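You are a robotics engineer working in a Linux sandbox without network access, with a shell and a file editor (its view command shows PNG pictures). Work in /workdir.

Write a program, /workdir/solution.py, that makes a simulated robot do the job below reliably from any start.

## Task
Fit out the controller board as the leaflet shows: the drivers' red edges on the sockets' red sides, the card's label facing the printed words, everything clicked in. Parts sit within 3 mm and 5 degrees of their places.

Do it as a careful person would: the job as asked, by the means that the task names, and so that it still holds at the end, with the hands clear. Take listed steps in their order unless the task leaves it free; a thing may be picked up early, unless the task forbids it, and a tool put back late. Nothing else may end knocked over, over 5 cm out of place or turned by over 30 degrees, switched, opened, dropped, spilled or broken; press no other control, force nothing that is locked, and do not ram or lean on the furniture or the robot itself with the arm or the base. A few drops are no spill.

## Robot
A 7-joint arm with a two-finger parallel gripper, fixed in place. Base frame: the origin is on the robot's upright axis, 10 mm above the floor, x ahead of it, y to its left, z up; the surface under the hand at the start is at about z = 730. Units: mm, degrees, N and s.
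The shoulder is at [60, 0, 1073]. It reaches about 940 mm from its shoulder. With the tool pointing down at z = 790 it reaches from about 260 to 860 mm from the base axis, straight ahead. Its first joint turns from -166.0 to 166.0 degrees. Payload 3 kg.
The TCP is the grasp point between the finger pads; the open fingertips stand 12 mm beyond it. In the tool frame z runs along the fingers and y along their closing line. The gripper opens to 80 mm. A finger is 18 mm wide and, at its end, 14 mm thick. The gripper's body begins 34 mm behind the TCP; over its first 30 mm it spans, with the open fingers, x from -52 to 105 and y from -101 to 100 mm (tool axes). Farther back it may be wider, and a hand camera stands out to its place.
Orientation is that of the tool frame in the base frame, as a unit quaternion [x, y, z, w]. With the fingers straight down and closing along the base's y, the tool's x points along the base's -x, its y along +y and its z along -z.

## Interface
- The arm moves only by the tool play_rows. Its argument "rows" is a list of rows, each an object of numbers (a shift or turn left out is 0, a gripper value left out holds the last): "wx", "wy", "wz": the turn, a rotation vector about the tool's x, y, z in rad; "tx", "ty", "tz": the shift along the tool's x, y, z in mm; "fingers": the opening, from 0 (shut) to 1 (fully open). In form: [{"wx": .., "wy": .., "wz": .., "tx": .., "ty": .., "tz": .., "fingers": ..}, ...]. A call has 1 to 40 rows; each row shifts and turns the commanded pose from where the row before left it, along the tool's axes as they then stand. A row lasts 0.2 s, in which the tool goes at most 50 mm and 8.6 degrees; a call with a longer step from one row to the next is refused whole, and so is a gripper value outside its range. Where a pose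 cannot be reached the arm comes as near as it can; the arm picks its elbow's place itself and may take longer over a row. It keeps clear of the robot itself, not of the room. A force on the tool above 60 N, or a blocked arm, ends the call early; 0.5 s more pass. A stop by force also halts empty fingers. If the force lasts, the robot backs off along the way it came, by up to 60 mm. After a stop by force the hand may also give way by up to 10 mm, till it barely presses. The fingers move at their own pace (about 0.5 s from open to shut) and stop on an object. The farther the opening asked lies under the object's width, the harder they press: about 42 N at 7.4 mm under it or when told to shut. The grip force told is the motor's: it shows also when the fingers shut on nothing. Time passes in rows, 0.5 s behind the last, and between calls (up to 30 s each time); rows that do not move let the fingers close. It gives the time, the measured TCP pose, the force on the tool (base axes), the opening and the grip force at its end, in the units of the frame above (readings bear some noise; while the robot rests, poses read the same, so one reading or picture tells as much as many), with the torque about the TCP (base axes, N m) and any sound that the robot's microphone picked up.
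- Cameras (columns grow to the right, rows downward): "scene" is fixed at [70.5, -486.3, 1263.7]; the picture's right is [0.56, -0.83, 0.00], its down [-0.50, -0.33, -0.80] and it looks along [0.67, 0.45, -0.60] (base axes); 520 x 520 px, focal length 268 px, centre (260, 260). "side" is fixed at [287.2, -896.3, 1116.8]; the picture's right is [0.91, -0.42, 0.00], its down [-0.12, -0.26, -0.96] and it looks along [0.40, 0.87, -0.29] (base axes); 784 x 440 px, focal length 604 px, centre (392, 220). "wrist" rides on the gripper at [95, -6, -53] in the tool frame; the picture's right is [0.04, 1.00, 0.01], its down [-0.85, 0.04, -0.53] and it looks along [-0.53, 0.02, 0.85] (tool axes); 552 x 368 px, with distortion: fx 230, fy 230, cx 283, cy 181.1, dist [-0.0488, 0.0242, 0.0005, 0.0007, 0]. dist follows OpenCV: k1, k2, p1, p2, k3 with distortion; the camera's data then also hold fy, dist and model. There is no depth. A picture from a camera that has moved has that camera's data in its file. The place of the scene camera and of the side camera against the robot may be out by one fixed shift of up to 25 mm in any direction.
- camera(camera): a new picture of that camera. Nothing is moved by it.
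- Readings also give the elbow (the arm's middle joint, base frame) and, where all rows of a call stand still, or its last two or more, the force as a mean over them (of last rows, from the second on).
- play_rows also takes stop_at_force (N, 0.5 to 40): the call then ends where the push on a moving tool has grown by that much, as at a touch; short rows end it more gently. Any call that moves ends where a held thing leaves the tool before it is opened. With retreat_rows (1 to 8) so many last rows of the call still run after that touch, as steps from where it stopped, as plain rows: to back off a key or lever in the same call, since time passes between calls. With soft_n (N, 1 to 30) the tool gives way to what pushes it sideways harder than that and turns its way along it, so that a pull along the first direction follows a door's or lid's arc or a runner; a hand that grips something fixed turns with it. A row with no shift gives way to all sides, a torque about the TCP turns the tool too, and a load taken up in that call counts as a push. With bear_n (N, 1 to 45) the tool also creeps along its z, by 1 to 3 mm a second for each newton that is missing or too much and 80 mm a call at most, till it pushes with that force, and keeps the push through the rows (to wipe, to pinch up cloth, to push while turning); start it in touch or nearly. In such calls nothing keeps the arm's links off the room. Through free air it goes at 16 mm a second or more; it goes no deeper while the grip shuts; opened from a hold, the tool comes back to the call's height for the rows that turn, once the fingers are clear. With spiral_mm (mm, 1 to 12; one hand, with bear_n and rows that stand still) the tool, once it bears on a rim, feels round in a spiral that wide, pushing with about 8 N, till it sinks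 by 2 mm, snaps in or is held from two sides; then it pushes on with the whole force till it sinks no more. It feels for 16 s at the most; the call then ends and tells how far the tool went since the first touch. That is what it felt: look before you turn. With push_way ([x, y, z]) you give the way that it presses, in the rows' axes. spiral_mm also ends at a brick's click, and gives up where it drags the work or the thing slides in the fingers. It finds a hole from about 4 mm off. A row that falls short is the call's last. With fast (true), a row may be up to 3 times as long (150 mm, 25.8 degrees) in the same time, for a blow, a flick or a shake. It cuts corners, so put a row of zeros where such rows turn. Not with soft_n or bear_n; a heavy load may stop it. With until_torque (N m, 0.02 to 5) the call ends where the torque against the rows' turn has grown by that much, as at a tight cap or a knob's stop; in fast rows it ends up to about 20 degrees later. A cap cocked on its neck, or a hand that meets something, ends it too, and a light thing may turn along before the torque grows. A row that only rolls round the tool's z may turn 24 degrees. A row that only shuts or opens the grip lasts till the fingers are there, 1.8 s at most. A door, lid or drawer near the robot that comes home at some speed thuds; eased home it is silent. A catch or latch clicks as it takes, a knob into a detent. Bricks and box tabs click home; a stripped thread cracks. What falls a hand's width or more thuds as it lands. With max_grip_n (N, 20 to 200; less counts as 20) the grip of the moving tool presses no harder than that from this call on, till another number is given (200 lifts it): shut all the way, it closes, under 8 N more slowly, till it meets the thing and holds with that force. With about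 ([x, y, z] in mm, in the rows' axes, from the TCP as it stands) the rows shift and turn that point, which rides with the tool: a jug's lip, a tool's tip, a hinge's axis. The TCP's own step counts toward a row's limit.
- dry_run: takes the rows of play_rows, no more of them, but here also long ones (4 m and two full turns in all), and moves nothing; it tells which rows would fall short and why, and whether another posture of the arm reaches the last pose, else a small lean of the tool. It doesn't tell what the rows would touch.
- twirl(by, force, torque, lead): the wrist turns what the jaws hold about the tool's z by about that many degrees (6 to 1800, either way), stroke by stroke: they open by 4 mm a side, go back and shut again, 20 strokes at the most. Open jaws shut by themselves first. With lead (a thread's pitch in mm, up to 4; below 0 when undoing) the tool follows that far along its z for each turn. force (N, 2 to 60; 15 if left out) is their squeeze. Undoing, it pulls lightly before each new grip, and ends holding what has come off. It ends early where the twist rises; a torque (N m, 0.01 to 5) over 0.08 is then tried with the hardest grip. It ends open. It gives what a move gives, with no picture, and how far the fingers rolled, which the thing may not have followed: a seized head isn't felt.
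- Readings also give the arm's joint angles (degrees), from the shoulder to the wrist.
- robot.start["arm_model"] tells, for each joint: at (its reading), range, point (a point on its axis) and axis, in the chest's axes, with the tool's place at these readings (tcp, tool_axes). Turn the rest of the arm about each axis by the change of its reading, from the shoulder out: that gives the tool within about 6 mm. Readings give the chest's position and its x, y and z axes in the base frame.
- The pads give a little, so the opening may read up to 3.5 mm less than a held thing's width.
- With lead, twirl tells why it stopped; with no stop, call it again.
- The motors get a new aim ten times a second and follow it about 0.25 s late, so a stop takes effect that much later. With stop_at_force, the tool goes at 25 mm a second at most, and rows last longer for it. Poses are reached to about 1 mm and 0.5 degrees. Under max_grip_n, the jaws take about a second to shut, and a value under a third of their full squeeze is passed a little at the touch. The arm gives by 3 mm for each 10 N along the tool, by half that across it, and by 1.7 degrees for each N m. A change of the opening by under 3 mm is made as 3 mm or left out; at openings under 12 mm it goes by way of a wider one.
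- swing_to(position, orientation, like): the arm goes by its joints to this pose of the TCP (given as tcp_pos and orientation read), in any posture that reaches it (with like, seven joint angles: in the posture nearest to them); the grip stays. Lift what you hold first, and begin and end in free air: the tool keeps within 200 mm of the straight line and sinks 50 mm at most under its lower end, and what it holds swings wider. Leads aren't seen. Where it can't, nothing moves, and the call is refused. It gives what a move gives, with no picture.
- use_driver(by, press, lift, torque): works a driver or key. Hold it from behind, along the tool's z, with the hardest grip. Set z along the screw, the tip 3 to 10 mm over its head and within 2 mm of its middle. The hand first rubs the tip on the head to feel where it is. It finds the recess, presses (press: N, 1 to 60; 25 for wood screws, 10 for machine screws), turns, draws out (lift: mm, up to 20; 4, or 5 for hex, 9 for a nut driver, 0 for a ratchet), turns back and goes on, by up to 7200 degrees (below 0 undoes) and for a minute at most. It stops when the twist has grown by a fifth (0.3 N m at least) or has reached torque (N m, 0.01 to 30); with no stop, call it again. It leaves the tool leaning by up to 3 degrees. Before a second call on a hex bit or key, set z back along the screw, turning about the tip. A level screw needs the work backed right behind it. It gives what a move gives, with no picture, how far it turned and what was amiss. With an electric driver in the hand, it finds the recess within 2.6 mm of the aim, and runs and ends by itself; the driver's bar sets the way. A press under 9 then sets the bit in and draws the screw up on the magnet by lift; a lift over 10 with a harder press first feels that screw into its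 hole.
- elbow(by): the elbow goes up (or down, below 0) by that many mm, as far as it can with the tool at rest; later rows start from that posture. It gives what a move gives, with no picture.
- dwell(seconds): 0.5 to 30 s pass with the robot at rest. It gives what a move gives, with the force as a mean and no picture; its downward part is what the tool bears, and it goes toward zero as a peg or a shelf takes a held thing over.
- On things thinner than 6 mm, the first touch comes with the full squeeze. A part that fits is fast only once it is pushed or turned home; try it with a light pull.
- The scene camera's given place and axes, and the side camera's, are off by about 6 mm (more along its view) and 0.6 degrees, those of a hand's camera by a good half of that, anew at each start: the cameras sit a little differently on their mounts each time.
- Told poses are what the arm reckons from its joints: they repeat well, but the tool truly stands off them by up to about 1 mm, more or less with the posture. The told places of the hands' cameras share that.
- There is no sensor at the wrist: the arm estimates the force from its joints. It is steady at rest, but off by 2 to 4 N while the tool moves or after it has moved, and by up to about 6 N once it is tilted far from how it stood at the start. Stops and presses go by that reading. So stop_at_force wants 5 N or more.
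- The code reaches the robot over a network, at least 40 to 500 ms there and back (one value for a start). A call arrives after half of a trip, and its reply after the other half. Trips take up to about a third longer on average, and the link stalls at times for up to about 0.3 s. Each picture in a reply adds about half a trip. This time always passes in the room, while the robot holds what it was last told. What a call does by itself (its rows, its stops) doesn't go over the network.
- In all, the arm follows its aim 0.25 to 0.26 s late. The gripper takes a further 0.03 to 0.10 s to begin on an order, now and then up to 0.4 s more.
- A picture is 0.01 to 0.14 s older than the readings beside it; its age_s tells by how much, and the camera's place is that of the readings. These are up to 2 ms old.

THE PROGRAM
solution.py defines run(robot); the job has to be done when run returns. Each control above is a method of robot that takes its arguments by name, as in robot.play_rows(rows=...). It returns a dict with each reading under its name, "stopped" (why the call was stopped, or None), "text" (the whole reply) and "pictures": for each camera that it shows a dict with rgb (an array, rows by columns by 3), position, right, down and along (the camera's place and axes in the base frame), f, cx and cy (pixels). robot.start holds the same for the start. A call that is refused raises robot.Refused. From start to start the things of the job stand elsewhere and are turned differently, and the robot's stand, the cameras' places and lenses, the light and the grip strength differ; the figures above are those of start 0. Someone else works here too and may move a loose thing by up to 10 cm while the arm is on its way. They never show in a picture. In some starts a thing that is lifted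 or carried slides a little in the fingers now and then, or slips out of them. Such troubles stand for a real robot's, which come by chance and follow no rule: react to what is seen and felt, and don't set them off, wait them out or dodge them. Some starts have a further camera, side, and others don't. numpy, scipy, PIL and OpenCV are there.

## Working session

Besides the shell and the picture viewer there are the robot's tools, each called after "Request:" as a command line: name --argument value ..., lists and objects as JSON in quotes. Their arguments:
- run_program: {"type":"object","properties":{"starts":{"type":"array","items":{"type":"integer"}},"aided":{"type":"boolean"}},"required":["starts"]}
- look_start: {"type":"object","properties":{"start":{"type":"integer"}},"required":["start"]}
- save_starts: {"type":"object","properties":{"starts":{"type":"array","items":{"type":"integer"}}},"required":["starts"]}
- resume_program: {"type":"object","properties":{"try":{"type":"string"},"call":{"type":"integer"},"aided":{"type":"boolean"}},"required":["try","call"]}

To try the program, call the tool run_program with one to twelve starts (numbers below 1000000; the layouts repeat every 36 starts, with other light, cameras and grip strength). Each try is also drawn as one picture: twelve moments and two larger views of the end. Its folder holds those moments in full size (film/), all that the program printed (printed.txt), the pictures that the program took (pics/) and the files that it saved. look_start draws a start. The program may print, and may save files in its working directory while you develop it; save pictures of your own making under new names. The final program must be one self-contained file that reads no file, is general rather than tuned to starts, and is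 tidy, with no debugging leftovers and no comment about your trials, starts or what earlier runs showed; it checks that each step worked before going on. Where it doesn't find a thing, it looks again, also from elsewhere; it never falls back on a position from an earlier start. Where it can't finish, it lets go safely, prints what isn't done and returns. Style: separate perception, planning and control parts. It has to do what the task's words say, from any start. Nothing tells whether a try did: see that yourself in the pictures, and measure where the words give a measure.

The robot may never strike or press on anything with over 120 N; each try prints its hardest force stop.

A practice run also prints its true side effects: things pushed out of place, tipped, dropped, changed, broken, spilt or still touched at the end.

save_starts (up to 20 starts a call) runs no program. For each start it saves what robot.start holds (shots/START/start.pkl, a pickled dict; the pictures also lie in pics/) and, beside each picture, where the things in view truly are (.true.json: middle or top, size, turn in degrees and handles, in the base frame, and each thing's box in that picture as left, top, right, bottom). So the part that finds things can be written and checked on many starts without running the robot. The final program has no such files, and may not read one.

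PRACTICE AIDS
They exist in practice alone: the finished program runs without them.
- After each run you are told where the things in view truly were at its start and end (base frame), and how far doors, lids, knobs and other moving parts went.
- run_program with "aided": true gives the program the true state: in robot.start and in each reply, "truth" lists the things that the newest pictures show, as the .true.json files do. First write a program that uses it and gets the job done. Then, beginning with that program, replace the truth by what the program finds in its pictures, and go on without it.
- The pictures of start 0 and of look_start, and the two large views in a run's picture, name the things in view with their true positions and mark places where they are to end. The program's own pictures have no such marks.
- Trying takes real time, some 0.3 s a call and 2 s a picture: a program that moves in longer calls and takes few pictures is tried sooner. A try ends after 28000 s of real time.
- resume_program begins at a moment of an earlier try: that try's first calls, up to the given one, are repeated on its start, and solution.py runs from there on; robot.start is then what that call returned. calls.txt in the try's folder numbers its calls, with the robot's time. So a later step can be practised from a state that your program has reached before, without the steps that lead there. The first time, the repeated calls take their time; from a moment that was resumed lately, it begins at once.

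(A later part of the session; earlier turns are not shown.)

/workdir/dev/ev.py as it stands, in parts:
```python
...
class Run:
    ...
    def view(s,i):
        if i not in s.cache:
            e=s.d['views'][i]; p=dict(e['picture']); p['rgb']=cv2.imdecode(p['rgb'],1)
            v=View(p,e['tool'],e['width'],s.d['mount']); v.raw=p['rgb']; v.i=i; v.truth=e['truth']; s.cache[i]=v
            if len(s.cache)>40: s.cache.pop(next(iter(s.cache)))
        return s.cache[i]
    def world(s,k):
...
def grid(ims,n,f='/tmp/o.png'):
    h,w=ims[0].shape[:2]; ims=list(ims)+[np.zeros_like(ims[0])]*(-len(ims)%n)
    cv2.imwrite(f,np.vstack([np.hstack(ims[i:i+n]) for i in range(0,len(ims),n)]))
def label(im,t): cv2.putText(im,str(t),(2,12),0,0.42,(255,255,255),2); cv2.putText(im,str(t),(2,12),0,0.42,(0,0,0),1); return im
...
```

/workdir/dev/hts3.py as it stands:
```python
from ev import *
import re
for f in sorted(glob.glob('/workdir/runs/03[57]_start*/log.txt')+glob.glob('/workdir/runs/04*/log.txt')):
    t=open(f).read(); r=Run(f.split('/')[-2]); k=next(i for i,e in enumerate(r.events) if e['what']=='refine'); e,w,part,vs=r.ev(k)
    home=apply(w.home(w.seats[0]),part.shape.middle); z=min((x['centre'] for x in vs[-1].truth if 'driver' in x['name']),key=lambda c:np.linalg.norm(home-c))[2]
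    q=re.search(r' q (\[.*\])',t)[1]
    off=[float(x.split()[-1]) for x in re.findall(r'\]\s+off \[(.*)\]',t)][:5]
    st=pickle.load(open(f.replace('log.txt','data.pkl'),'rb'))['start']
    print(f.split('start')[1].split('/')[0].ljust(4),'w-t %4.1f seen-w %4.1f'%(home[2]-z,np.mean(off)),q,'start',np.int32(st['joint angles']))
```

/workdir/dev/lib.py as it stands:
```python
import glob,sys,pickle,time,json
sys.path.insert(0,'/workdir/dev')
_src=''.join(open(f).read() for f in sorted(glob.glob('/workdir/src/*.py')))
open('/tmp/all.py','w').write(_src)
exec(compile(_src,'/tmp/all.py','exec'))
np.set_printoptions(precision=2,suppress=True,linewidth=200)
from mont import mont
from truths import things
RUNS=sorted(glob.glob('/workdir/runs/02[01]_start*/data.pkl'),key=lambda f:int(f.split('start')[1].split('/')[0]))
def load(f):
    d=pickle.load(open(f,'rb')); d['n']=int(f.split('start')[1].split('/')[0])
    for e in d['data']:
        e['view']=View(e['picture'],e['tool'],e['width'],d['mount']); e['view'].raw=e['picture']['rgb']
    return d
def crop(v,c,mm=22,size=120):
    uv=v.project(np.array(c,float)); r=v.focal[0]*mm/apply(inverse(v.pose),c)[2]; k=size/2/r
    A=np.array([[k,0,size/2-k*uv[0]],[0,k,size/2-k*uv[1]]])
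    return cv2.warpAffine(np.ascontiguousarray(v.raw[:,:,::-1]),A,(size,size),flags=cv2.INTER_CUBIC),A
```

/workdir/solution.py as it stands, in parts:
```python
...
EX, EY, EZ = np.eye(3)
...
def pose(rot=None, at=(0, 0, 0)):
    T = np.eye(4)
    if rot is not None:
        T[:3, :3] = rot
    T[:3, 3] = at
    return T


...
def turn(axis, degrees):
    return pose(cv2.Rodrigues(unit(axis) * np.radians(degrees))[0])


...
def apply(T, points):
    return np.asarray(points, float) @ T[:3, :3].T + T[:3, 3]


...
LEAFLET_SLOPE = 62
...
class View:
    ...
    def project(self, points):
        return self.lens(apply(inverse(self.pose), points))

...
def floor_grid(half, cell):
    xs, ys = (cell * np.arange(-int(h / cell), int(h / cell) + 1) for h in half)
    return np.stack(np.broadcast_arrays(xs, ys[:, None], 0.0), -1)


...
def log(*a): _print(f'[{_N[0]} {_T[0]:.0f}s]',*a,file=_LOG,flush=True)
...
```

Request:
run_program --starts '[2081,1157,2441,2453,2505,2530,2576,2625]' --aided true

```text
start 2081: the program ran to its end; ended at 1661 s after 1081 calls; force stops 0; side effects: none; picture: runs/045_start2081/film.png
truly, at the start (base frame, mm): stepper driver middle [494.0, -215.0, 750.0], turned -28.0 degrees; stepper driver middle [530.0, -166.0, 750.0], turned 80.0 degrees; stepper driver middle [519.0, -73.0, 750.0], turned -8.0 degrees; stepper driver middle [728.0, -200.0, 745.0], turned -76.0 degrees; stepper driver middle [647.0, -447.0, 750.0], turned -56.0 degrees; red fuse middle [548.0, -214.0, 745.0], turned 62.0 degrees; yellow fuse middle [533.0, -481.0, 745.0], turned 23.0 degrees; memory card middle [512.0, -573.0, 759.0], turned 90.0 degrees; two-way terminal plug middle [570.0, -464.0, 749.0], turned -176.0 degrees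; four-way terminal plug middle [637.0, -601.0, 749.0], turned -51.0 degrees; fan bracket middle [649.0, -132.0, 760.0], turned 71.0 degrees; controller board middle [551.0, -337.0, 766.0], turned -94.0 degrees; controller kit board middle [575.0, -339.0, 743.0], turned -94.0 degrees; yellow towel middle [666.0, 150.0, 759.0], its own corners [[703.0, 247.0, 742.0], [597.0, 175.0, 735.0], [631.0, 31.0, 737.0], [718.0, 194.0, 749.0]], 20% lying open
truly, at the end (base frame, mm): stepper driver middle [581.0, -293.0, 766.0], turned -96.0 degrees; stepper driver middle [579.0, -316.0, 766.0], turned -94.0 degrees; stepper driver middle [575.0, -363.0, 766.0], turned -94.0 degrees; stepper driver middle [573.0, -387.0, 766.0], turned -95.0 degrees; stepper driver middle [577.0, -340.0, 766.0], turned -94.0 degrees; red fuse middle [531.0, -269.0, 764.0], turned 85.0 degrees; yellow fuse middle [529.0, -300.0, 764.0], turned -95.0 degrees; memory card middle [526.0, -336.0, 768.0], turned -95.0 degrees; two-way terminal plug middle [523.0, -367.0, 764.0], turned 85.0 degrees; four-way terminal plug middle [521.0, -400.0, 764.0], turned -95.0 degrees; fan bracket middle [577.0, -340.0, 789.0], turned 85.0 degrees; controller board middle [553.0, -338.0, 766.0], turned -95.0 degrees; controller kit board middle [577.0, -340.0, 743.0], turned -94.0 degrees; controller leaflet middle [791.0, -530.0, 867.0], turned -94.0 degrees
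driver 1: part slipped out | search | yellow fuse: part slipped out | two-way plug: part slipped out | All parts are clicked in. [sim 1660s real 1565s cpu 165s calls 1081 pics 166 rss 258]

start 1157: the program ran to its end; ended at 1619 s after 1025 calls; force stops 0; side effects: none; picture: runs/045_start1157/film.png
truly, at the start (base frame, mm): stepper driver middle [567.0, -54.0, 744.0], turned 41.0 degrees; stepper driver middle [459.0, -279.0, 744.0], turned -163.0 degrees; stepper driver middle [562.0, -169.0, 748.0], turned 164.0 degrees; stepper driver middle [699.0, -344.0, 742.0], turned 18.0 degrees; stepper driver middle [652.0, -387.0, 748.0], turned 52.0 degrees; red fuse middle [459.0, -606.0, 736.0], turned 119.0 degrees; yellow fuse middle [457.0, -233.0, 736.0], turned -94.0 degrees; memory card middle [531.0, -580.0, 757.0], turned 81.0 degrees; two-way terminal plug middle [713.0, -491.0, 744.0], turned 132.0 degrees; four-way terminal plug middle [491.0, -526.0, 748.0], turned 98.0 degrees; fan bracket middle [640.0, -158.0, 758.0], turned 112.0 degrees; controller board middle [566.0, -356.0, 764.0], turned -92.0 degrees; controller kit board middle [588.0, -357.0, 742.0], turned -92.0 degrees
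truly, at the end (base frame, mm): stepper driver middle [592.0, -405.0, 764.0], turned -92.0 degrees; stepper driver middle [595.0, -316.0, 764.0], turned -92.0 degrees; stepper driver middle [594.0, -360.0, 764.0], turned -92.0 degrees; stepper driver middle [593.0, -383.0, 764.0], turned -92.0 degrees; stepper driver middle [595.0, -338.0, 764.0], turned -92.0 degrees; red fuse middle [548.0, -296.0, 762.0], turned 88.0 degrees; yellow fuse middle [547.0, -325.0, 762.0], turned 88.0 degrees; memory card middle [546.0, -359.0, 766.0], turned -92.0 degrees; two-way terminal plug middle [545.0, -389.0, 762.0], turned -92.0 degrees; four-way terminal plug middle [544.0, -420.0, 762.0], turned -92.0 degrees; fan bracket middle [594.0, -360.0, 785.0], turned -92.0 degrees; controller board middle [572.0, -360.0, 764.0], turned -92.0 degrees; controller kit board middle [593.0, -360.0, 742.0], turned -92.0 degrees; controller leaflet middle [851.0, -412.0, 866.0], turned -90.0 degrees
driver 2: fingers did not close on part as planned | All parts are clicked in. [sim 1619s real 1542s cpu 141s calls 1025 pics 139 rss 250]

start 2441: the program ran to its end; ended at 1672 s after 1124 calls; force stops 0; side effects: none; picture: runs/045_start2441/film.png
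truly, at the start (base frame, mm): stepper driver middle [491.0, -214.0, 750.0], turned -28.0 degrees; stepper driver middle [530.0, -165.0, 750.0], turned 80.0 degrees; stepper driver middle [521.0, -73.0, 750.0], turned -5.0 degrees; stepper driver middle [728.0, -201.0, 745.0], turned -76.0 degrees; stepper driver middle [648.0, -449.0, 750.0], turned -56.0 degrees; red fuse middle [548.0, -214.0, 745.0], turned 62.0 degrees; yellow fuse middle [533.0, -481.0, 745.0], turned 23.0 degrees; memory card middle [511.0, -573.0, 759.0], turned 90.0 degrees; two-way terminal plug middle [570.0, -464.0, 749.0], turned -176.0 degrees; four-way terminal plug middle [636.0, -602.0, 749.0], turned -51.0 degrees; fan bracket middle [649.0, -133.0, 760.0], turned 71.0 degrees; controller board middle [551.0, -337.0, 766.0], turned -94.0 degrees; controller kit board middle [575.0, -339.0, 743.0], turned -94.0 degrees
truly, at the end (base frame, mm): stepper driver middle [579.0, -293.0, 766.0], turned -94.0 degrees; stepper driver middle [578.0, -317.0, 766.0], turned -94.0 degrees; stepper driver middle [574.0, -364.0, 766.0], turned -94.0 degrees; stepper driver middle [572.0, -387.0, 766.0], turned -94.0 degrees; stepper driver middle [576.0, -340.0, 766.0], turned -94.0 degrees; red fuse middle [530.0, -270.0, 764.0], turned 86.0 degrees; yellow fuse middle [528.0, -301.0, 764.0], turned 86.0 degrees; memory card middle [525.0, -336.0, 768.0], turned -94.0 degrees; two-way terminal plug middle [523.0, -368.0, 764.0], turned -94.0 degrees; four-way terminal plug middle [520.0, -401.0, 764.0], turned -94.0 degrees; fan bracket middle [576.0, -340.0, 789.0], turned -94.0 degrees; controller board middle [552.0, -339.0, 766.0], turned -94.0 degrees; controller kit board middle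 [575.0, -340.0, 743.0], turned -94.0 degrees; controller leaflet middle [790.0, -531.0, 867.0], turned -94.0 degrees
driver 1: part slipped out | driver 2: part slipped out | driver 4: part slipped out | search | yellow fuse: part slipped out | yellow fuse: part slipped out | All parts are clicked in. [sim 1672s real 1601s cpu 168s calls 1124 pics 168 rss 267]

start 2453: the program ran to its end; ended at 1882 s after 1148 calls; force stops 0; side effects: none; picture: runs/045_start2453/film.png
truly, at the start (base frame, mm): stepper driver middle [593.0, -64.0, 740.0], turned 125.0 degrees; stepper driver middle [459.0, -279.0, 744.0], turned -163.0 degrees; stepper driver middle [560.0, -170.0, 748.0], turned 163.0 degrees; stepper driver middle [707.0, -333.0, 740.0], turned -55.0 degrees; stepper driver middle [652.0, -388.0, 748.0], turned 52.0 degrees; red fuse middle [459.0, -606.0, 736.0], turned 119.0 degrees; yellow fuse middle [457.0, -233.0, 736.0], turned -94.0 degrees; memory card middle [531.0, -580.0, 757.0], turned 81.0 degrees; two-way terminal plug middle [714.0, -486.0, 744.0], turned 120.0 degrees; four-way terminal plug middle [491.0, -526.0, 748.0], turned 98.0 degrees; fan bracket middle [640.0, -158.0, 758.0], turned 112.0 degrees; controller board middle [566.0, -356.0, 764.0], turned -92.0 degrees; controller kit board middle [588.0, -357.0, 742.0], turned -92.0 degrees
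truly, at the end (base frame, mm): stepper driver middle [593.0, -403.0, 764.0], turned -91.0 degrees; stepper driver middle [596.0, -314.0, 764.0], turned -92.0 degrees; stepper driver middle [594.0, -358.0, 764.0], turned -92.0 degrees; stepper driver middle [594.0, -381.0, 764.0], turned -92.0 degrees; stepper driver middle [595.0, -336.0, 764.0], turned -92.0 degrees; red fuse middle [548.0, -294.0, 762.0], turned 88.0 degrees; yellow fuse middle [547.0, -324.0, 762.0], turned 88.0 degrees; memory card middle [546.0, -357.0, 766.0], turned -92.0 degrees; two-way terminal plug middle [545.0, -387.0, 762.0], turned -92.0 degrees; four-way terminal plug middle [544.0, -418.0, 762.0], turned -92.0 degrees; fan bracket middle [594.0, -358.0, 785.0], turned -92.0 degrees; controller board middle [572.0, -358.0, 764.0], turned -92.0 degrees; controller kit board middle [594.0, -359.0, 742.0], turned -92.0 degrees; controller leaflet middle [851.0, -412.0, 866.0], turned -90.0 degrees
driver 1: part slipped out | yellow fuse: part slipped out | search | two-way plug: part slipped out | search | All parts are clicked in. [sim 1882s real 1777s cpu 186s calls 1148 pics 183 rss 333]

start 2505: the program ran to its end; ended at 1684 s after 957 calls; force stops 0; side effects: none; picture: runs/045_start2505/film.png
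truly, at the start (base frame, mm): stepper driver middle [577.0, -124.0, 756.0], turned 177.0 degrees; stepper driver middle [540.0, -231.0, 756.0], turned -25.0 degrees; stepper driver middle [451.0, -261.0, 748.0], turned -122.0 degrees; stepper driver middle [727.0, -320.0, 748.0], turned -6.0 degrees; stepper driver middle [529.0, -553.0, 756.0], turned -145.0 degrees; red fuse middle [581.0, -657.0, 752.0], turned -92.0 degrees; yellow fuse middle [433.0, -581.0, 743.0], turned 1.0 degrees; memory card middle [456.0, -629.0, 765.0], turned 82.0 degrees; two-way terminal plug middle [643.0, -391.0, 756.0], turned -101.0 degrees; four-way terminal plug middle [580.0, -615.0, 756.0], turned -71.0 degrees; fan bracket middle [652.0, -213.0, 766.0], turned -97.0 degrees; controller board middle [551.0, -391.0, 772.0], turned -97.0 degrees; controller kit board middle [574.0, -393.0, 750.0], turned -97.0 degrees
truly, at the end (base frame, mm): stepper driver middle [574.0, -417.0, 772.0], turned -97.0 degrees; stepper driver middle [576.0, -395.0, 772.0], turned -97.0 degrees; stepper driver middle [581.0, -350.0, 772.0], turned -96.0 degrees; stepper driver middle [571.0, -440.0, 772.0], turned -97.0 degrees; stepper driver middle [579.0, -372.0, 772.0], turned -97.0 degrees; red fuse middle [535.0, -325.0, 770.0], turned 83.0 degrees; yellow fuse middle [532.0, -355.0, 770.0], turned 83.0 degrees; memory card middle [528.0, -389.0, 774.0], turned -97.0 degrees; two-way terminal plug middle [524.0, -419.0, 770.0], turned -97.0 degrees; four-way terminal plug middle [520.0, -450.0, 770.0], turned 83.0 degrees; fan bracket middle [576.0, -395.0, 794.0], turned -97.0 degrees; controller board middle [554.0, -392.0, 772.0], turned -97.0 degrees; controller kit board middle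 [576.0, -394.0, 750.0], turned -97.0 degrees; controller leaflet middle [849.0, -533.0, 874.0], turned -96.0 degrees
search | All parts are clicked in. [sim 1684s real 1529s cpu 140s calls 957 pics 144 rss 257]

start 2530: the program ran to its end; ended at 1601 s after 889 calls; force stops 0; side effects: none; picture: runs/045_start2530/film.png
truly, at the start (base frame, mm): stepper driver middle [815.0, 253.0, 744.0], turned -17.0 degrees; stepper driver middle [658.0, 124.0, 751.0], turned 40.0 degrees; stepper driver middle [586.0, -126.0, 746.0], turned 113.0 degrees; stepper driver middle [853.0, 155.0, 746.0], turned -34.0 degrees; stepper driver middle [806.0, 4.0, 751.0], turned -96.0 degrees; red fuse middle [731.0, -258.0, 746.0], turned -12.0 degrees; yellow fuse middle [793.0, -257.0, 746.0], turned 169.0 degrees; memory card middle [630.0, -260.0, 759.0], turned 94.0 degrees; two-way terminal plug middle [742.0, -197.0, 750.0], turned -110.0 degrees; four-way terminal plug middle [671.0, -140.0, 750.0], turned 60.0 degrees; fan bracket middle [755.0, 189.0, 760.0], turned -87.0 degrees
truly, at the end (base frame, mm): stepper driver middle [712.0, -58.0, 767.0], turned -88.0 degrees; stepper driver middle [709.0, 12.0, 767.0], turned -87.0 degrees; stepper driver middle [708.0, 36.0, 767.0], turned -87.0 degrees; stepper driver middle [711.0, -35.0, 767.0], turned -87.0 degrees; stepper driver middle [710.0, -11.0, 767.0], turned -87.0 degrees; red fuse middle [656.0, 53.0, 765.0], turned -87.0 degrees; yellow fuse middle [658.0, 22.0, 765.0], turned -87.0 degrees; memory card middle [659.0, -14.0, 769.0], turned -87.0 degrees; two-way terminal plug middle [661.0, -45.0, 765.0], turned -87.0 degrees; four-way terminal plug middle [663.0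, -78.0, 765.0], turned 93.0 degrees; fan bracket middle [710.0, -11.0, 790.0], turned -87.0 degrees; controller board middle [687.0, -12.0, 767.0], turned -87.0 degrees; controller kit board middle [710.0, -11.0, 744.0], turned -87.0 degrees; controller leaflet middle [964.0, -147.0, 868.0], turned -83.0 degrees
driver 3: part slipped out | All parts are clicked in. [sim 1600s real 1491s cpu 140s calls 889 pics 140 rss 245]

start 2576: the program ran to its end; ended at 1623 s after 1022 calls; force stops 2, the hardest at 65 N; side effects: none; picture: runs/045_start2576/film.png
truly, at the start (base frame, mm): stepper driver middle [508.0, -40.0, 753.0], turned -37.0 degrees; stepper driver middle [562.0, 81.0, 753.0], turned -125.0 degrees; stepper driver middle [525.0, 12.0, 753.0], turned 170.0 degrees; stepper driver middle [608.0, -40.0, 753.0], turned -103.0 degrees; stepper driver middle [714.0, -93.0, 753.0], turned -119.0 degrees; red fuse middle [720.0, -398.0, 749.0], turned 120.0 degrees; yellow fuse middle [536.0, -365.0, 749.0], turned 165.0 degrees; memory card middle [606.0, -404.0, 762.0], turned 80.0 degrees; two-way terminal plug middle [689.0, -257.0, 753.0], turned 41.0 degrees; four-way terminal plug middle [533.0, -284.0, 753.0], turned -157.0 degrees; fan bracket middle [657.0, 41.0, 763.0], turned -84.0 degrees; controller board middle [598.0, -160.0, 769.0], turned -84.0 degrees; controller kit board middle [621.0, -158.0, 747.0], turned -84.0 degrees
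truly, at the end (base frame, mm): stepper driver middle [619.0, -113.0, 769.0], turned -83.0 degrees; stepper driver middle [630.0, -205.0, 769.0], turned -84.0 degrees; stepper driver middle [624.0, -159.0, 769.0], turned -83.0 degrees; stepper driver middle [622.0, -136.0, 769.0], turned -83.0 degrees; stepper driver middle [627.0, -182.0, 769.0], turned -84.0 degrees; red fuse middle [567.0, -99.0, 767.0], turned 96.0 degrees; yellow fuse middle [570.0, -130.0, 767.0], turned 96.0 degrees; memory card middle [574.0, -164.0, 771.0], turned -84.0 degrees; two-way terminal plug middle [578.0, -195.0, 767.0], turned -83.0 degrees; four-way terminal plug middle [582.0, -228.0, 767.0], turned -84.0 degrees; fan bracket middle [624.0, -159.0, 792.0], turned -84.0 degrees; controller board middle [601.0, -161.0, 769.0], turned -84.0 degrees; controller kit board middle [624.0, -159.0, 747.0], turned -83.0 degrees; controller leaflet middle [877.0, -244.0, 870.0], turned -88.0 degrees
All parts are clicked in. [sim 1623s real 1546s cpu 136s calls 1022 pics 140 rss 250]

start 2625: the program ran to its end; ended at 1812 s after 1123 calls; force stops 0; side effects: none; picture: runs/045_start2625/film.png
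truly, at the start (base frame, mm): stepper driver middle [481.0, -184.0, 754.0], turned 60.0 degrees; stepper driver middle [547.0, 31.0, 750.0], turned 123.0 degrees; stepper driver middle [460.0, -81.0, 750.0], turned 98.0 degrees; stepper driver middle [738.0, -87.0, 750.0], turned -23.0 degrees; stepper driver middle [710.0, -249.0, 754.0], turned 10.0 degrees; red fuse middle [483.0, -510.0, 746.0], turned -59.0 degrees; yellow fuse middle [635.0, -513.0, 754.0], turned -86.0 degrees; memory card middle [524.0, -524.0, 767.0], turned 87.0 degrees; two-way terminal plug middle [700.0, -483.0, 758.0], turned -158.0 degrees; four-way terminal plug middle [522.0, -393.0, 758.0], turned 55.0 degrees; fan bracket middle [659.0, -59.0, 768.0], turned -85.0 degrees; yellow towel middle [625.0, 232.0, 769.0], its own corners [[650.0, 333.0, 752.0], [554.0, 247.0, 745.0], [606.0, 109.0, 746.0], [672.0, 282.0, 759.0]], 20% lying open
truly, at the end (base frame, mm): stepper driver middle [596.0, -220.0, 774.0], turned -86.0 degrees; stepper driver middle [600.0, -287.0, 774.0], turned -86.0 degrees; stepper driver middle [597.0, -243.0, 774.0], turned -87.0 degrees; stepper driver middle [601.0, -310.0, 774.0], turned -87.0 degrees; stepper driver middle [599.0, -265.0, 774.0], turned -87.0 degrees; red fuse middle [546.0, -204.0, 772.0], turned -87.0 degrees; yellow fuse middle [548.0, -234.0, 772.0], turned 93.0 degrees; memory card middle [550.0, -268.0, 776.0], turned -87.0 degrees; two-way terminal plug middle [552.0, -298.0, 772.0], turned 94.0 degrees; four-way terminal plug middle [553.0, -329.0, 772.0], turned 94.0 degrees; fan bracket middle [599.0, -265.0, 796.0], turned 93.0 degrees; controller board middle [576.0, -266.0, 774.0], turned -87.0 degrees; controller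 kit board middle [599.0, -266.0, 753.0], turned -87.0 degrees; controller leaflet middle [883.0, -390.0, 876.0], turned -81.0 degrees
driver 1: part slipped out | search | driver 3: fingers did not close on part as planned | search | driver 3: part slipped out | driver 5: part slipped out | All parts are clicked in. [sim 1812s real 1741s cpu 198s calls 1123 pics 175 rss 267]
```

```bash
cd /workdir/dev; sed -i "s#glob.glob('/workdir/runs/03\[57\]_start\*/log.txt')+glob.glob('/workdir/runs/04\*/log.txt')#glob.glob('/workdir/runs/045*/log.txt')#" hts3.py; ./py hts3.py; cd ..; cat src/*.py > solution.py; cp solution.py dev/final_v4.py.txt; awk 'length>120' solution.py | wc -l; for r in 2081 2441 2453 2530 2625; do echo == $r; grep -n -B7 "slipped out" runs/045_start$r/log.txt | grep -v "follow\|refine\|  off" | cut -c1-190; done
```

```text
1157 w-t  0.8 seen-w  0.3 [ -34   41    0  105    0   33 -123] start [  9 -29 -55 138 -27  62 -28]
2081 w-t -1.1 seen-w  0.3 [ -34   38    0  110   -1   30 -116] start [ 33 -13 -52 138 -13  51 -10]
2441 w-t -0.3 seen-w  0.3 [ -33   38    0  110   -1   31 -122] start [-39 -28  -3 158  -1  50 -40]
2453 w-t  0.7 seen-w  0.6 [ -34   41    0  105   -1   32 -123] start [-56 -13  -1 144   0  48 -58]
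2505 w-t  0.1 seen-w -0.1 [ -37   41    0  103    0   34 -120] start [-69   0   0 127   0  52 -69]
2530 w-t  0.2 seen-w  0.6 [ -1  42   1 103  -1  34 -96] start [ 49 -22  -2 139   0  62  48]
2576 w-t  0.6 seen-w  0.2 [ -16   34    0  118   -1   26 -116] start [ -8 -29 -26 149 -14  58 -23]
2625 w-t  0.4 seen-w  0.3 [ -26   35    0  115    0   29 -121] start [ 15 -17   0 144   0  53  15]
0
== 2081
33-[110 188s]   search driver ev 19 v [22, 23] at [  84.  -199.7    2.9] tilt 0 m 1.77 c 0.60 p 0.70 e 0.72 rest TRUE off [ 1.1  1.  -0.3] tilt 0
34-[110 188s]   plan driver ev 20 seat tilt 0 yaw 85 m 1.00 bite 1.00 w 13.8 open 24.8 0.1s
35-[117 198s]     creep 0.5 xy [0.  0.5] tilt 0 F [ 0.1 -1.   2.8]
36-[118 199s]     grip 12.9
38-[123 206s]   hold driver ev 21 v [24, 25]  [0. 0. 0.] TRUE off [ 0.7  1.3 -1. ] tilt 0 flip 0.19 0.14
39-[124 209s]     play_rows ['stopped in row 6: the held thing left the tool; the commanded pose is now the measured one'] F [-2.7, -0.2, 2.1] w 0.0 q [-55  33  26 116 -24  35 -99]
40:[124 209s] PRINT driver 1: the part slipped out; trying again.
--
222-[682 1045s]   search fusey ev 85 v [111, 112] at [145.2  -7.2   2.1] tilt 88 m 2.30 c 0.90 p 0.76 e 0.93 rest TRUE off [-0.2  1.2 -1.1] tilt 88
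223-[682 1045s]   plan fusey ev 86 lay tilt -0 yaw 22 m 0.14 bite 0.69 w 18.4 open 27.6 0.3s
224-[689 1056s]     creep 2.7 xy [0.8 0.3] tilt -0 F [0.5 0.9 1.3]
225-[690 1057s]     grip 17.6
226-[693 1060s]   hold fusey ev 87 v [113]  [0. 0. 0.] TRUE off [ 0.3  0.3 -1.7] tilt 90 
227-[694 1065s]     play_rows ['stopped in row 18: the held thing left the tool; the commanded pose is now the measured one'] F [0.6, 0.2, 0.5] w 0.0 q [ -70   23   14  136  -15   21 -187]
228:[694 1065s] PRINT the yellow fuse: the part slipped out; trying again.
--
272-[831 1272s]   search plug2 ev 100 v [132, 133] at [125.2  27.7   6.1] tilt 90 m 1.93 c 0.82 p 0.34 e 0.89 rest TRUE off [ 0.3  0.9 -1.1] tilt 90
273-[831 1272s]   plan plug2 ev 101 lay tilt -0 yaw 94 m 0.95 bite 2.92 w 14.8 open 27.8 0.2s
274-[838 1284s]     creep 0.0 xy [-0.3 -0.1] tilt -0 F [-1.8  1.1  1. ]
275-[839 1285s]     grip 14.0
276-[842 1288s]   hold plug2 ev 102 v [134]  [0. 0. 0.] TRUE off [ 0.4  0.5 -1.4] tilt 90 
277-[843 1292s]     play_rows ['stopped in row 10: the held thing left the tool; the commanded pose is now the measured one'] F [-1.2, 2.9, 0.1] w 0.0 q [ -58   22    3  137   -2   20 -138]
278:[843 1292s] PRINT the two-way plug: the part slipped out; trying again.
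== 2441
21-[64 113s]   search driver ev 13 v [16, 17] at [-118.2  -68.6    6.7] tilt 104 m 1.87 c 0.56 p 0.71 e 0.86 rest TRUE off [ 0.1  0.2 -0.7] tilt 104
22-[64 113s]   plan driver ev 14 lay tilt 8 yaw 152 m 0.86 bite 0.98 w 19.9 open 33.0 0.4s
23-[71 128s]     creep 0.1 xy [-0.8 -0.6] tilt 8 F [1.2 0.7 0.1]
24-[72 128s]     grip 19.4
25-[75 131s]   hold driver ev 15 v [18]  [0. 0. 0.] TRUE off [ 0.2 -0.  -1. ] tilt 104 flip 0.14 0.07
26-[77 137s]     play_rows ['stopped in row 5: the held thing left the tool; the commanded pose is now the measured one'] F [1.4, 0.7, -1.0] w 0.0 q [-56  19  13 143  11  14 -79]
27:[77 137s] PRINT driver 1: the part slipped out; trying again.
--
62-[192 307s]   search driver ev 30 v [35, 36] at [-169.5  -33.4    6.6] tilt 104 m 1.91 c 0.55 p 0.73 e 0.90 rest TRUE off [ 0.2 -0.2 -0.8] tilt 104
63-[192 307s]   plan driver ev 31 lay tilt 8 yaw 79 m 0.97 bite 1.10 w 19.9 open 33.0 0.3s
64-[200 319s]     creep -0.1 xy [ 0.2 -0.2] tilt 8 F [-0.1  1.2  0.1]
65-[201 320s]     grip 19.4
66-[204 322s]   hold driver ev 32 v [37]  [0. 0. 0.] TRUE off [ 0.2  0.4 -0.2] tilt 104 flip 0.11 0.12
67-[206 328s]     play_rows ['stopped in row 7: the held thing left the tool; the commanded pose is now the measured one'] F [0.9, 0.6, 1.5] w 0.0 q [ -71   28   14  132   -3   26 -140]
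68:[206 328s] PRINT driver 2: the part slipped out; trying again.
--
122-[373 566s]   search driver ev 51 v [61, 62] at [-260.7  -49.9    6.8] tilt 104 m 1.89 c 0.56 p 0.69 e 0.89 rest TRUE off [-0.2  0.1 -0.6] tilt 104
123-[373 566s]   plan driver ev 52 lay tilt 8 yaw -5 m 0.56 bite 0.51 w 19.9 open 33.0 0.4s
124-[381 577s]     creep -0.1 xy [ 0.1 -0.1] tilt 8 F [-0.9  1.   2.2]
125-[382 578s]     grip 19.2
126-[385 580s]   hold driver ev 53 v [63]  [0. 0. 0.] TRUE off [-0.4  0.8 -0.4] tilt 104 flip 0.20 0.18
127-[390 589s]     play_rows ['stopped in row 5: the held thing left the tool; the commanded pose is now the measured one'] F [0.8, 1.6, 0.2] w 0.0 q [ -78   26   21  133   -9   28 -136]
128:[390 589s] PRINT driver 4: the part slipped out; trying again.
--
217-[675 1013s]   search fusey ev 84 v [106, 107] at [145.1  -7.2   2.1] tilt 88 m 2.39 c 0.95 p 0.78 e 0.96 rest TRUE off [-0.3  0.2 -0.3] tilt 88
218-[675 1013s]   plan fusey ev 85 lay tilt -0 yaw 23 m 0.13 bite 0.67 w 18.4 open 27.5 0.4s
219-[682 1024s]     creep 3.1 xy [ 0.6 -0.5] tilt -0 F [-1.6  1.   3. ]
220-[683 1024s]     grip 17.6
221-[686 1027s]   hold fusey ev 86 v [108]  [0. 0. 0.] TRUE off [-0.2  0.1  0.1] tilt 86 
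222-[687 1032s]     play_rows ['stopped in row 16: the held thing left the tool; the commanded pose is now the measured one'] F [1.0, -0.2, -0.8] w 0.0 q [ -61   24    8  132   -9   23 -175]
223:[687 1032s] PRINT the yellow fuse: the part slipped out; trying again.
--
232-[719 1076s]   hold fusey ev 93 v [115]  [0. 0. 0.] TRUE off [ 0.5  0.3 -0.1] tilt 87 
233-[724 1085s]     creep -0.2 xy [-0.   0.5] tilt 0 F [ 2.2 -1.   1.4]
234-[730 1092s]   search fusey ev 94 v [116, 117] at [  78.4 -200.7   -6.7] tilt 88 m 2.10 c 0.76 p 0.62 e 0.93 rest TRUE off [ 0.7  0.  -0.1] tilt 88
235-[730 1092s]   plan fusey ev 95 stand tilt -48 yaw 86 m 0.11 bite 0.15 w 18.7 open 31.7 0.2s
236-[737 1106s]     creep 3.1 xy [0.2 0.1] tilt -48 F [ 2.1 -1.3  1.6]
237-[738 1107s]     grip 17.8
238-[740 1110s]     play_rows ['stopped in row 6: the held thing left the tool; the commanded pose is now the measured one'] F [-1.0, -0.6, -0.6] w 0.0 q [-54  27   9 126 -72  39 -43]
239:[740 1110s] PRINT the yellow fuse: the part slipped out; trying again.
== 2453
19-[60 124s]   search driver ev 11 v [16, 17] at [ -73.5 -109.2    2.3] tilt 180 m 1.31 c 0.42 p 0.57 e 0.51 rest TRUE off [ 0.2 -0.1  1.2] tilt 180
20-[60 124s]   plan driver ev 12 lay tilt 8 yaw 17 m 1.00 bite 1.18 w 18.8 open 31.9 1.6s
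21-[67 135s]     creep -0.2 xy [ 0.1 -0.2] tilt 8 F [-0.1 -1.1  0.9]
22-[68 136s]     grip 17.8
23-[72 140s]   hold driver ev 13 v [18]  [0. 0. 0.] TRUE off [ 0.4 -0.4  0.7] tilt 180 flip 0.14 0.16
24-[73 145s]     play_rows ['stopped in row 19: the held thing left the tool; the commanded pose is now the measured one'] F [-1.2, 1.9, 0.1] w 0.0 q [-71  41  11 102  17  80  22]
25:[73 145s] PRINT driver 1: the part slipped out; trying again.
--
200-[637 996s]   search fusey ev 74 v [93, 94] at [-119.7 -115.3   -5.9] tilt 88 m 2.15 c 0.80 p 0.73 e 0.88 rest TRUE off [-0.4 -0.7  1. ] tilt 88
201-[637 996s]   plan fusey ev 75 lay tilt -0 yaw -4 m 0.73 bite 0.68 w 17.6 open 30.6 0.4s
202-[646 1010s]     creep 2.4 xy [ 0.1 -0.3] tilt -0 F [ 0.2 -0.6  0.2]
203-[647 1011s]     grip 16.2
204-[651 1015s]   hold fusey ev 76 v [95]  [0. 0. 0.] TRUE off [-0.5 -0.   1.1] tilt 88 
205-[653 1019s]     play_rows ['stopped in row 5: the held thing left the tool; the commanded pose is now the measured one'] F [-0.5, 1.2, 0.0] w 0.0 q [-49  19   5 142  -5  17  15]
206:[653 1019s] PRINT the yellow fuse: the part slipped out; trying again.
--
297-[925 1493s]   search plug2 ev 116 v [145, 146] at [124.6 151.    1.7] tilt 180 m 1.77 c 0.79 p 0.12 e 0.82 rest TRUE off [-0.2 -0.7  0.7] tilt 180
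298-[925 1493s]   plan plug2 ev 117 lay tilt -42 yaw -151 m 0.83 bite 1.92 w 13.9 open 26.9 0.3s
299-[931 1514s]     creep -0.7 xy [ 0.1 -0.4] tilt -42 F [-1.8  0.9  0.4]
300-[932 1515s]     grip 13.2
301-[936 1520s]   hold plug2 ev 118 v [147]  [0. 0. 0.] TRUE off [-0.2 -0.6  0.7] tilt 180 
302-[937 1524s]     play_rows ['stopped in row 17: the held thing left the tool; the commanded pose is now the measured one'] F [-0.1, -0.9, 1.0] w 0.0 q [-24  46 -24  95  24  45 -20]
303:[937 1524s] PRINT the two-way plug: the part slipped out; trying again.
== 2530
77-[230 415s]   search driver ev 32 v [42, 43] at [ -7.7 123.6   6.7] tilt 104 m 1.84 c 0.54 p 0.78 e 0.81 rest TRUE off [-0.3 -0.4 -0. ] tilt 104
78-[230 415s]   plan driver ev 33 lay tilt 0 yaw -6 m -0.06 bite 0.75 w 22.4 open 31.4 0.3s
79-[237 431s]     creep 0.2 xy [ 0.  -0.1] tilt 0 F [-0.9  0.5  1.2]
80-[238 433s]     grip 20.5
81-[241 436s]   hold driver ev 34 v [44]  [0. 0. 0.] TRUE off [ 0.1 -2.6  0.1] tilt 110 flip 0.00 0.01
82-[242 441s]     play_rows ['stopped in row 17: the held thing left the tool; the commanded pose is now the measured one'] F [0.6, -2.2, -1.2] w 0.0 q [  -6   30    6  117   -8   37 -103]
83:[242 441s] PRINT driver 3: the part slipped out; trying again.
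== 2625
51-[65 132s]   search driver ev 43 v [16, 17] at [-85.8 -89.1   2.4] tilt 180 m 1.35 c 0.43 p 0.54 e 0.55 rest TRUE off [-0.9 -0.4  0.9] tilt 180
52-[65 132s]   plan driver ev 44 lay tilt 8 yaw 149 m 0.93 bite 1.29 w 14.2 open 27.4 0.4s
53-[71 146s]     creep 0.4 xy [-0.1  0.3] tilt 8 F [0.3 0.5 0.6]
54-[72 147s]     grip 13.1
55-[76 150s]   hold driver ev 45 v [18]  [0. 0. 0.] TRUE off [-0.6  0.1  0.2] tilt 180 flip 0.01 0.03
56-[77 153s]     play_rows ['stopped in row 7: the held thing left the tool; the commanded pose is now the measured one'] F [0.6, 0.9, -0.4] w 0.0 q [ -53   16   22  145  -21   20 -123]
57:[77 153s] PRINT driver 1: the part slipped out; trying again.
--
138-[330 579s]   hold driver ev 76 v [63]  [0. 0. 0.] TRUE off [-1.5 -0.  -0.9] tilt 104 flip 0.16 0.07
139-[336 590s]     creep -0.2 xy [ 0.8 -0.4] tilt 33 F [-0.8 -0.2  0.7]
140-[346 604s]   search driver ev 77 v [64, 65] at [  79.7 -201.1    2.3] tilt 0 m 1.60 c 0.58 p 0.63 e 0.61 rest TRUE off [-0.8 -0.2  0.8] tilt 0
141-[346 604s]   plan driver ev 78 seat tilt 0 yaw -82 m 1.00 bite 1.00 w 13.1 open 24.1 0.0s
142-[353 615s]     creep 0.3 xy [ 0.  -0.6] tilt 0 F [ 0.7 -0.5  0.8]
143-[354 616s]     grip 12.2
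144-[356 622s]     play_rows ['stopped in row 19: the held thing left the tool; the commanded pose is now the measured one'] F [-0.5, 1.1, 0.4] w 0.0 q [-31  20   2 135  -2  24 -77]
145:[356 622s] PRINT driver 3: the part slipped out; trying again.
--
217-[571 944s]   hold driver ev 107 v [99]  [0. 0. 0.] TRUE off [-1.2 -0.1  0.4] tilt 104 flip 0.15 0.07
218-[577 955s]     creep 0.4 xy [ 0.3 -0.1] tilt 32 F [-0.4 -0.4  1. ]
219-[586 969s]   search driver ev 108 v [100, 101] at [  78.7 -200.     2.3] tilt 0 m 1.65 c 0.59 p 0.63 e 0.64 rest TRUE off [-0.6  0.1  0.8] tilt 0
220-[586 969s]   plan driver ev 109 seat tilt -0 yaw -100 m 1.00 bite 1.00 w 13.1 open 24.1 0.0s
221-[593 979s]     creep 0.5 xy [-0.3  0.4] tilt -0 F [ 0.8 -0.8 -0.3]
222-[594 980s]     grip 12.2
223-[598 991s]     play_rows ['stopped in row 6: the held thing left the tool; the commanded pose is now the measured one'] F [1.0, -0.4, -0.5] w 0.0 q [ -31   34    8  108   -7   37 -111]
224:[598 991s] PRINT driver 5: the part slipped out; trying again.
```

```bash
cd /workdir/dev; cat > leaf4.py <<'EOF'
from ev import *
ims=[]
for f in sorted(glob.glob('/workdir/runs/045*/log.txt')):
    r=Run(f.split('/')[-2]); w=r.world(0); v=r.view(0)
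    g=floor_grid((212,128),0.9)[::-1]+[0,130,0]
    uv=v.project(apply(w.leaflet.pose@turn(EX,LEAFLET_SLOPE),g)).astype(np.float32)
    ims.append(label(cv2.remap(np.ascontiguousarray(v.raw[:,:,::-1]),uv[...,0],uv[...,1],cv2.INTER_CUBIC),f.split('start')[1].split('/')[0]))
grid(ims,4)
EOF
./py leaf4.py; cd ..; cat src/*.py | diff - solution.py && echo final-build
```

```text
final-build
```

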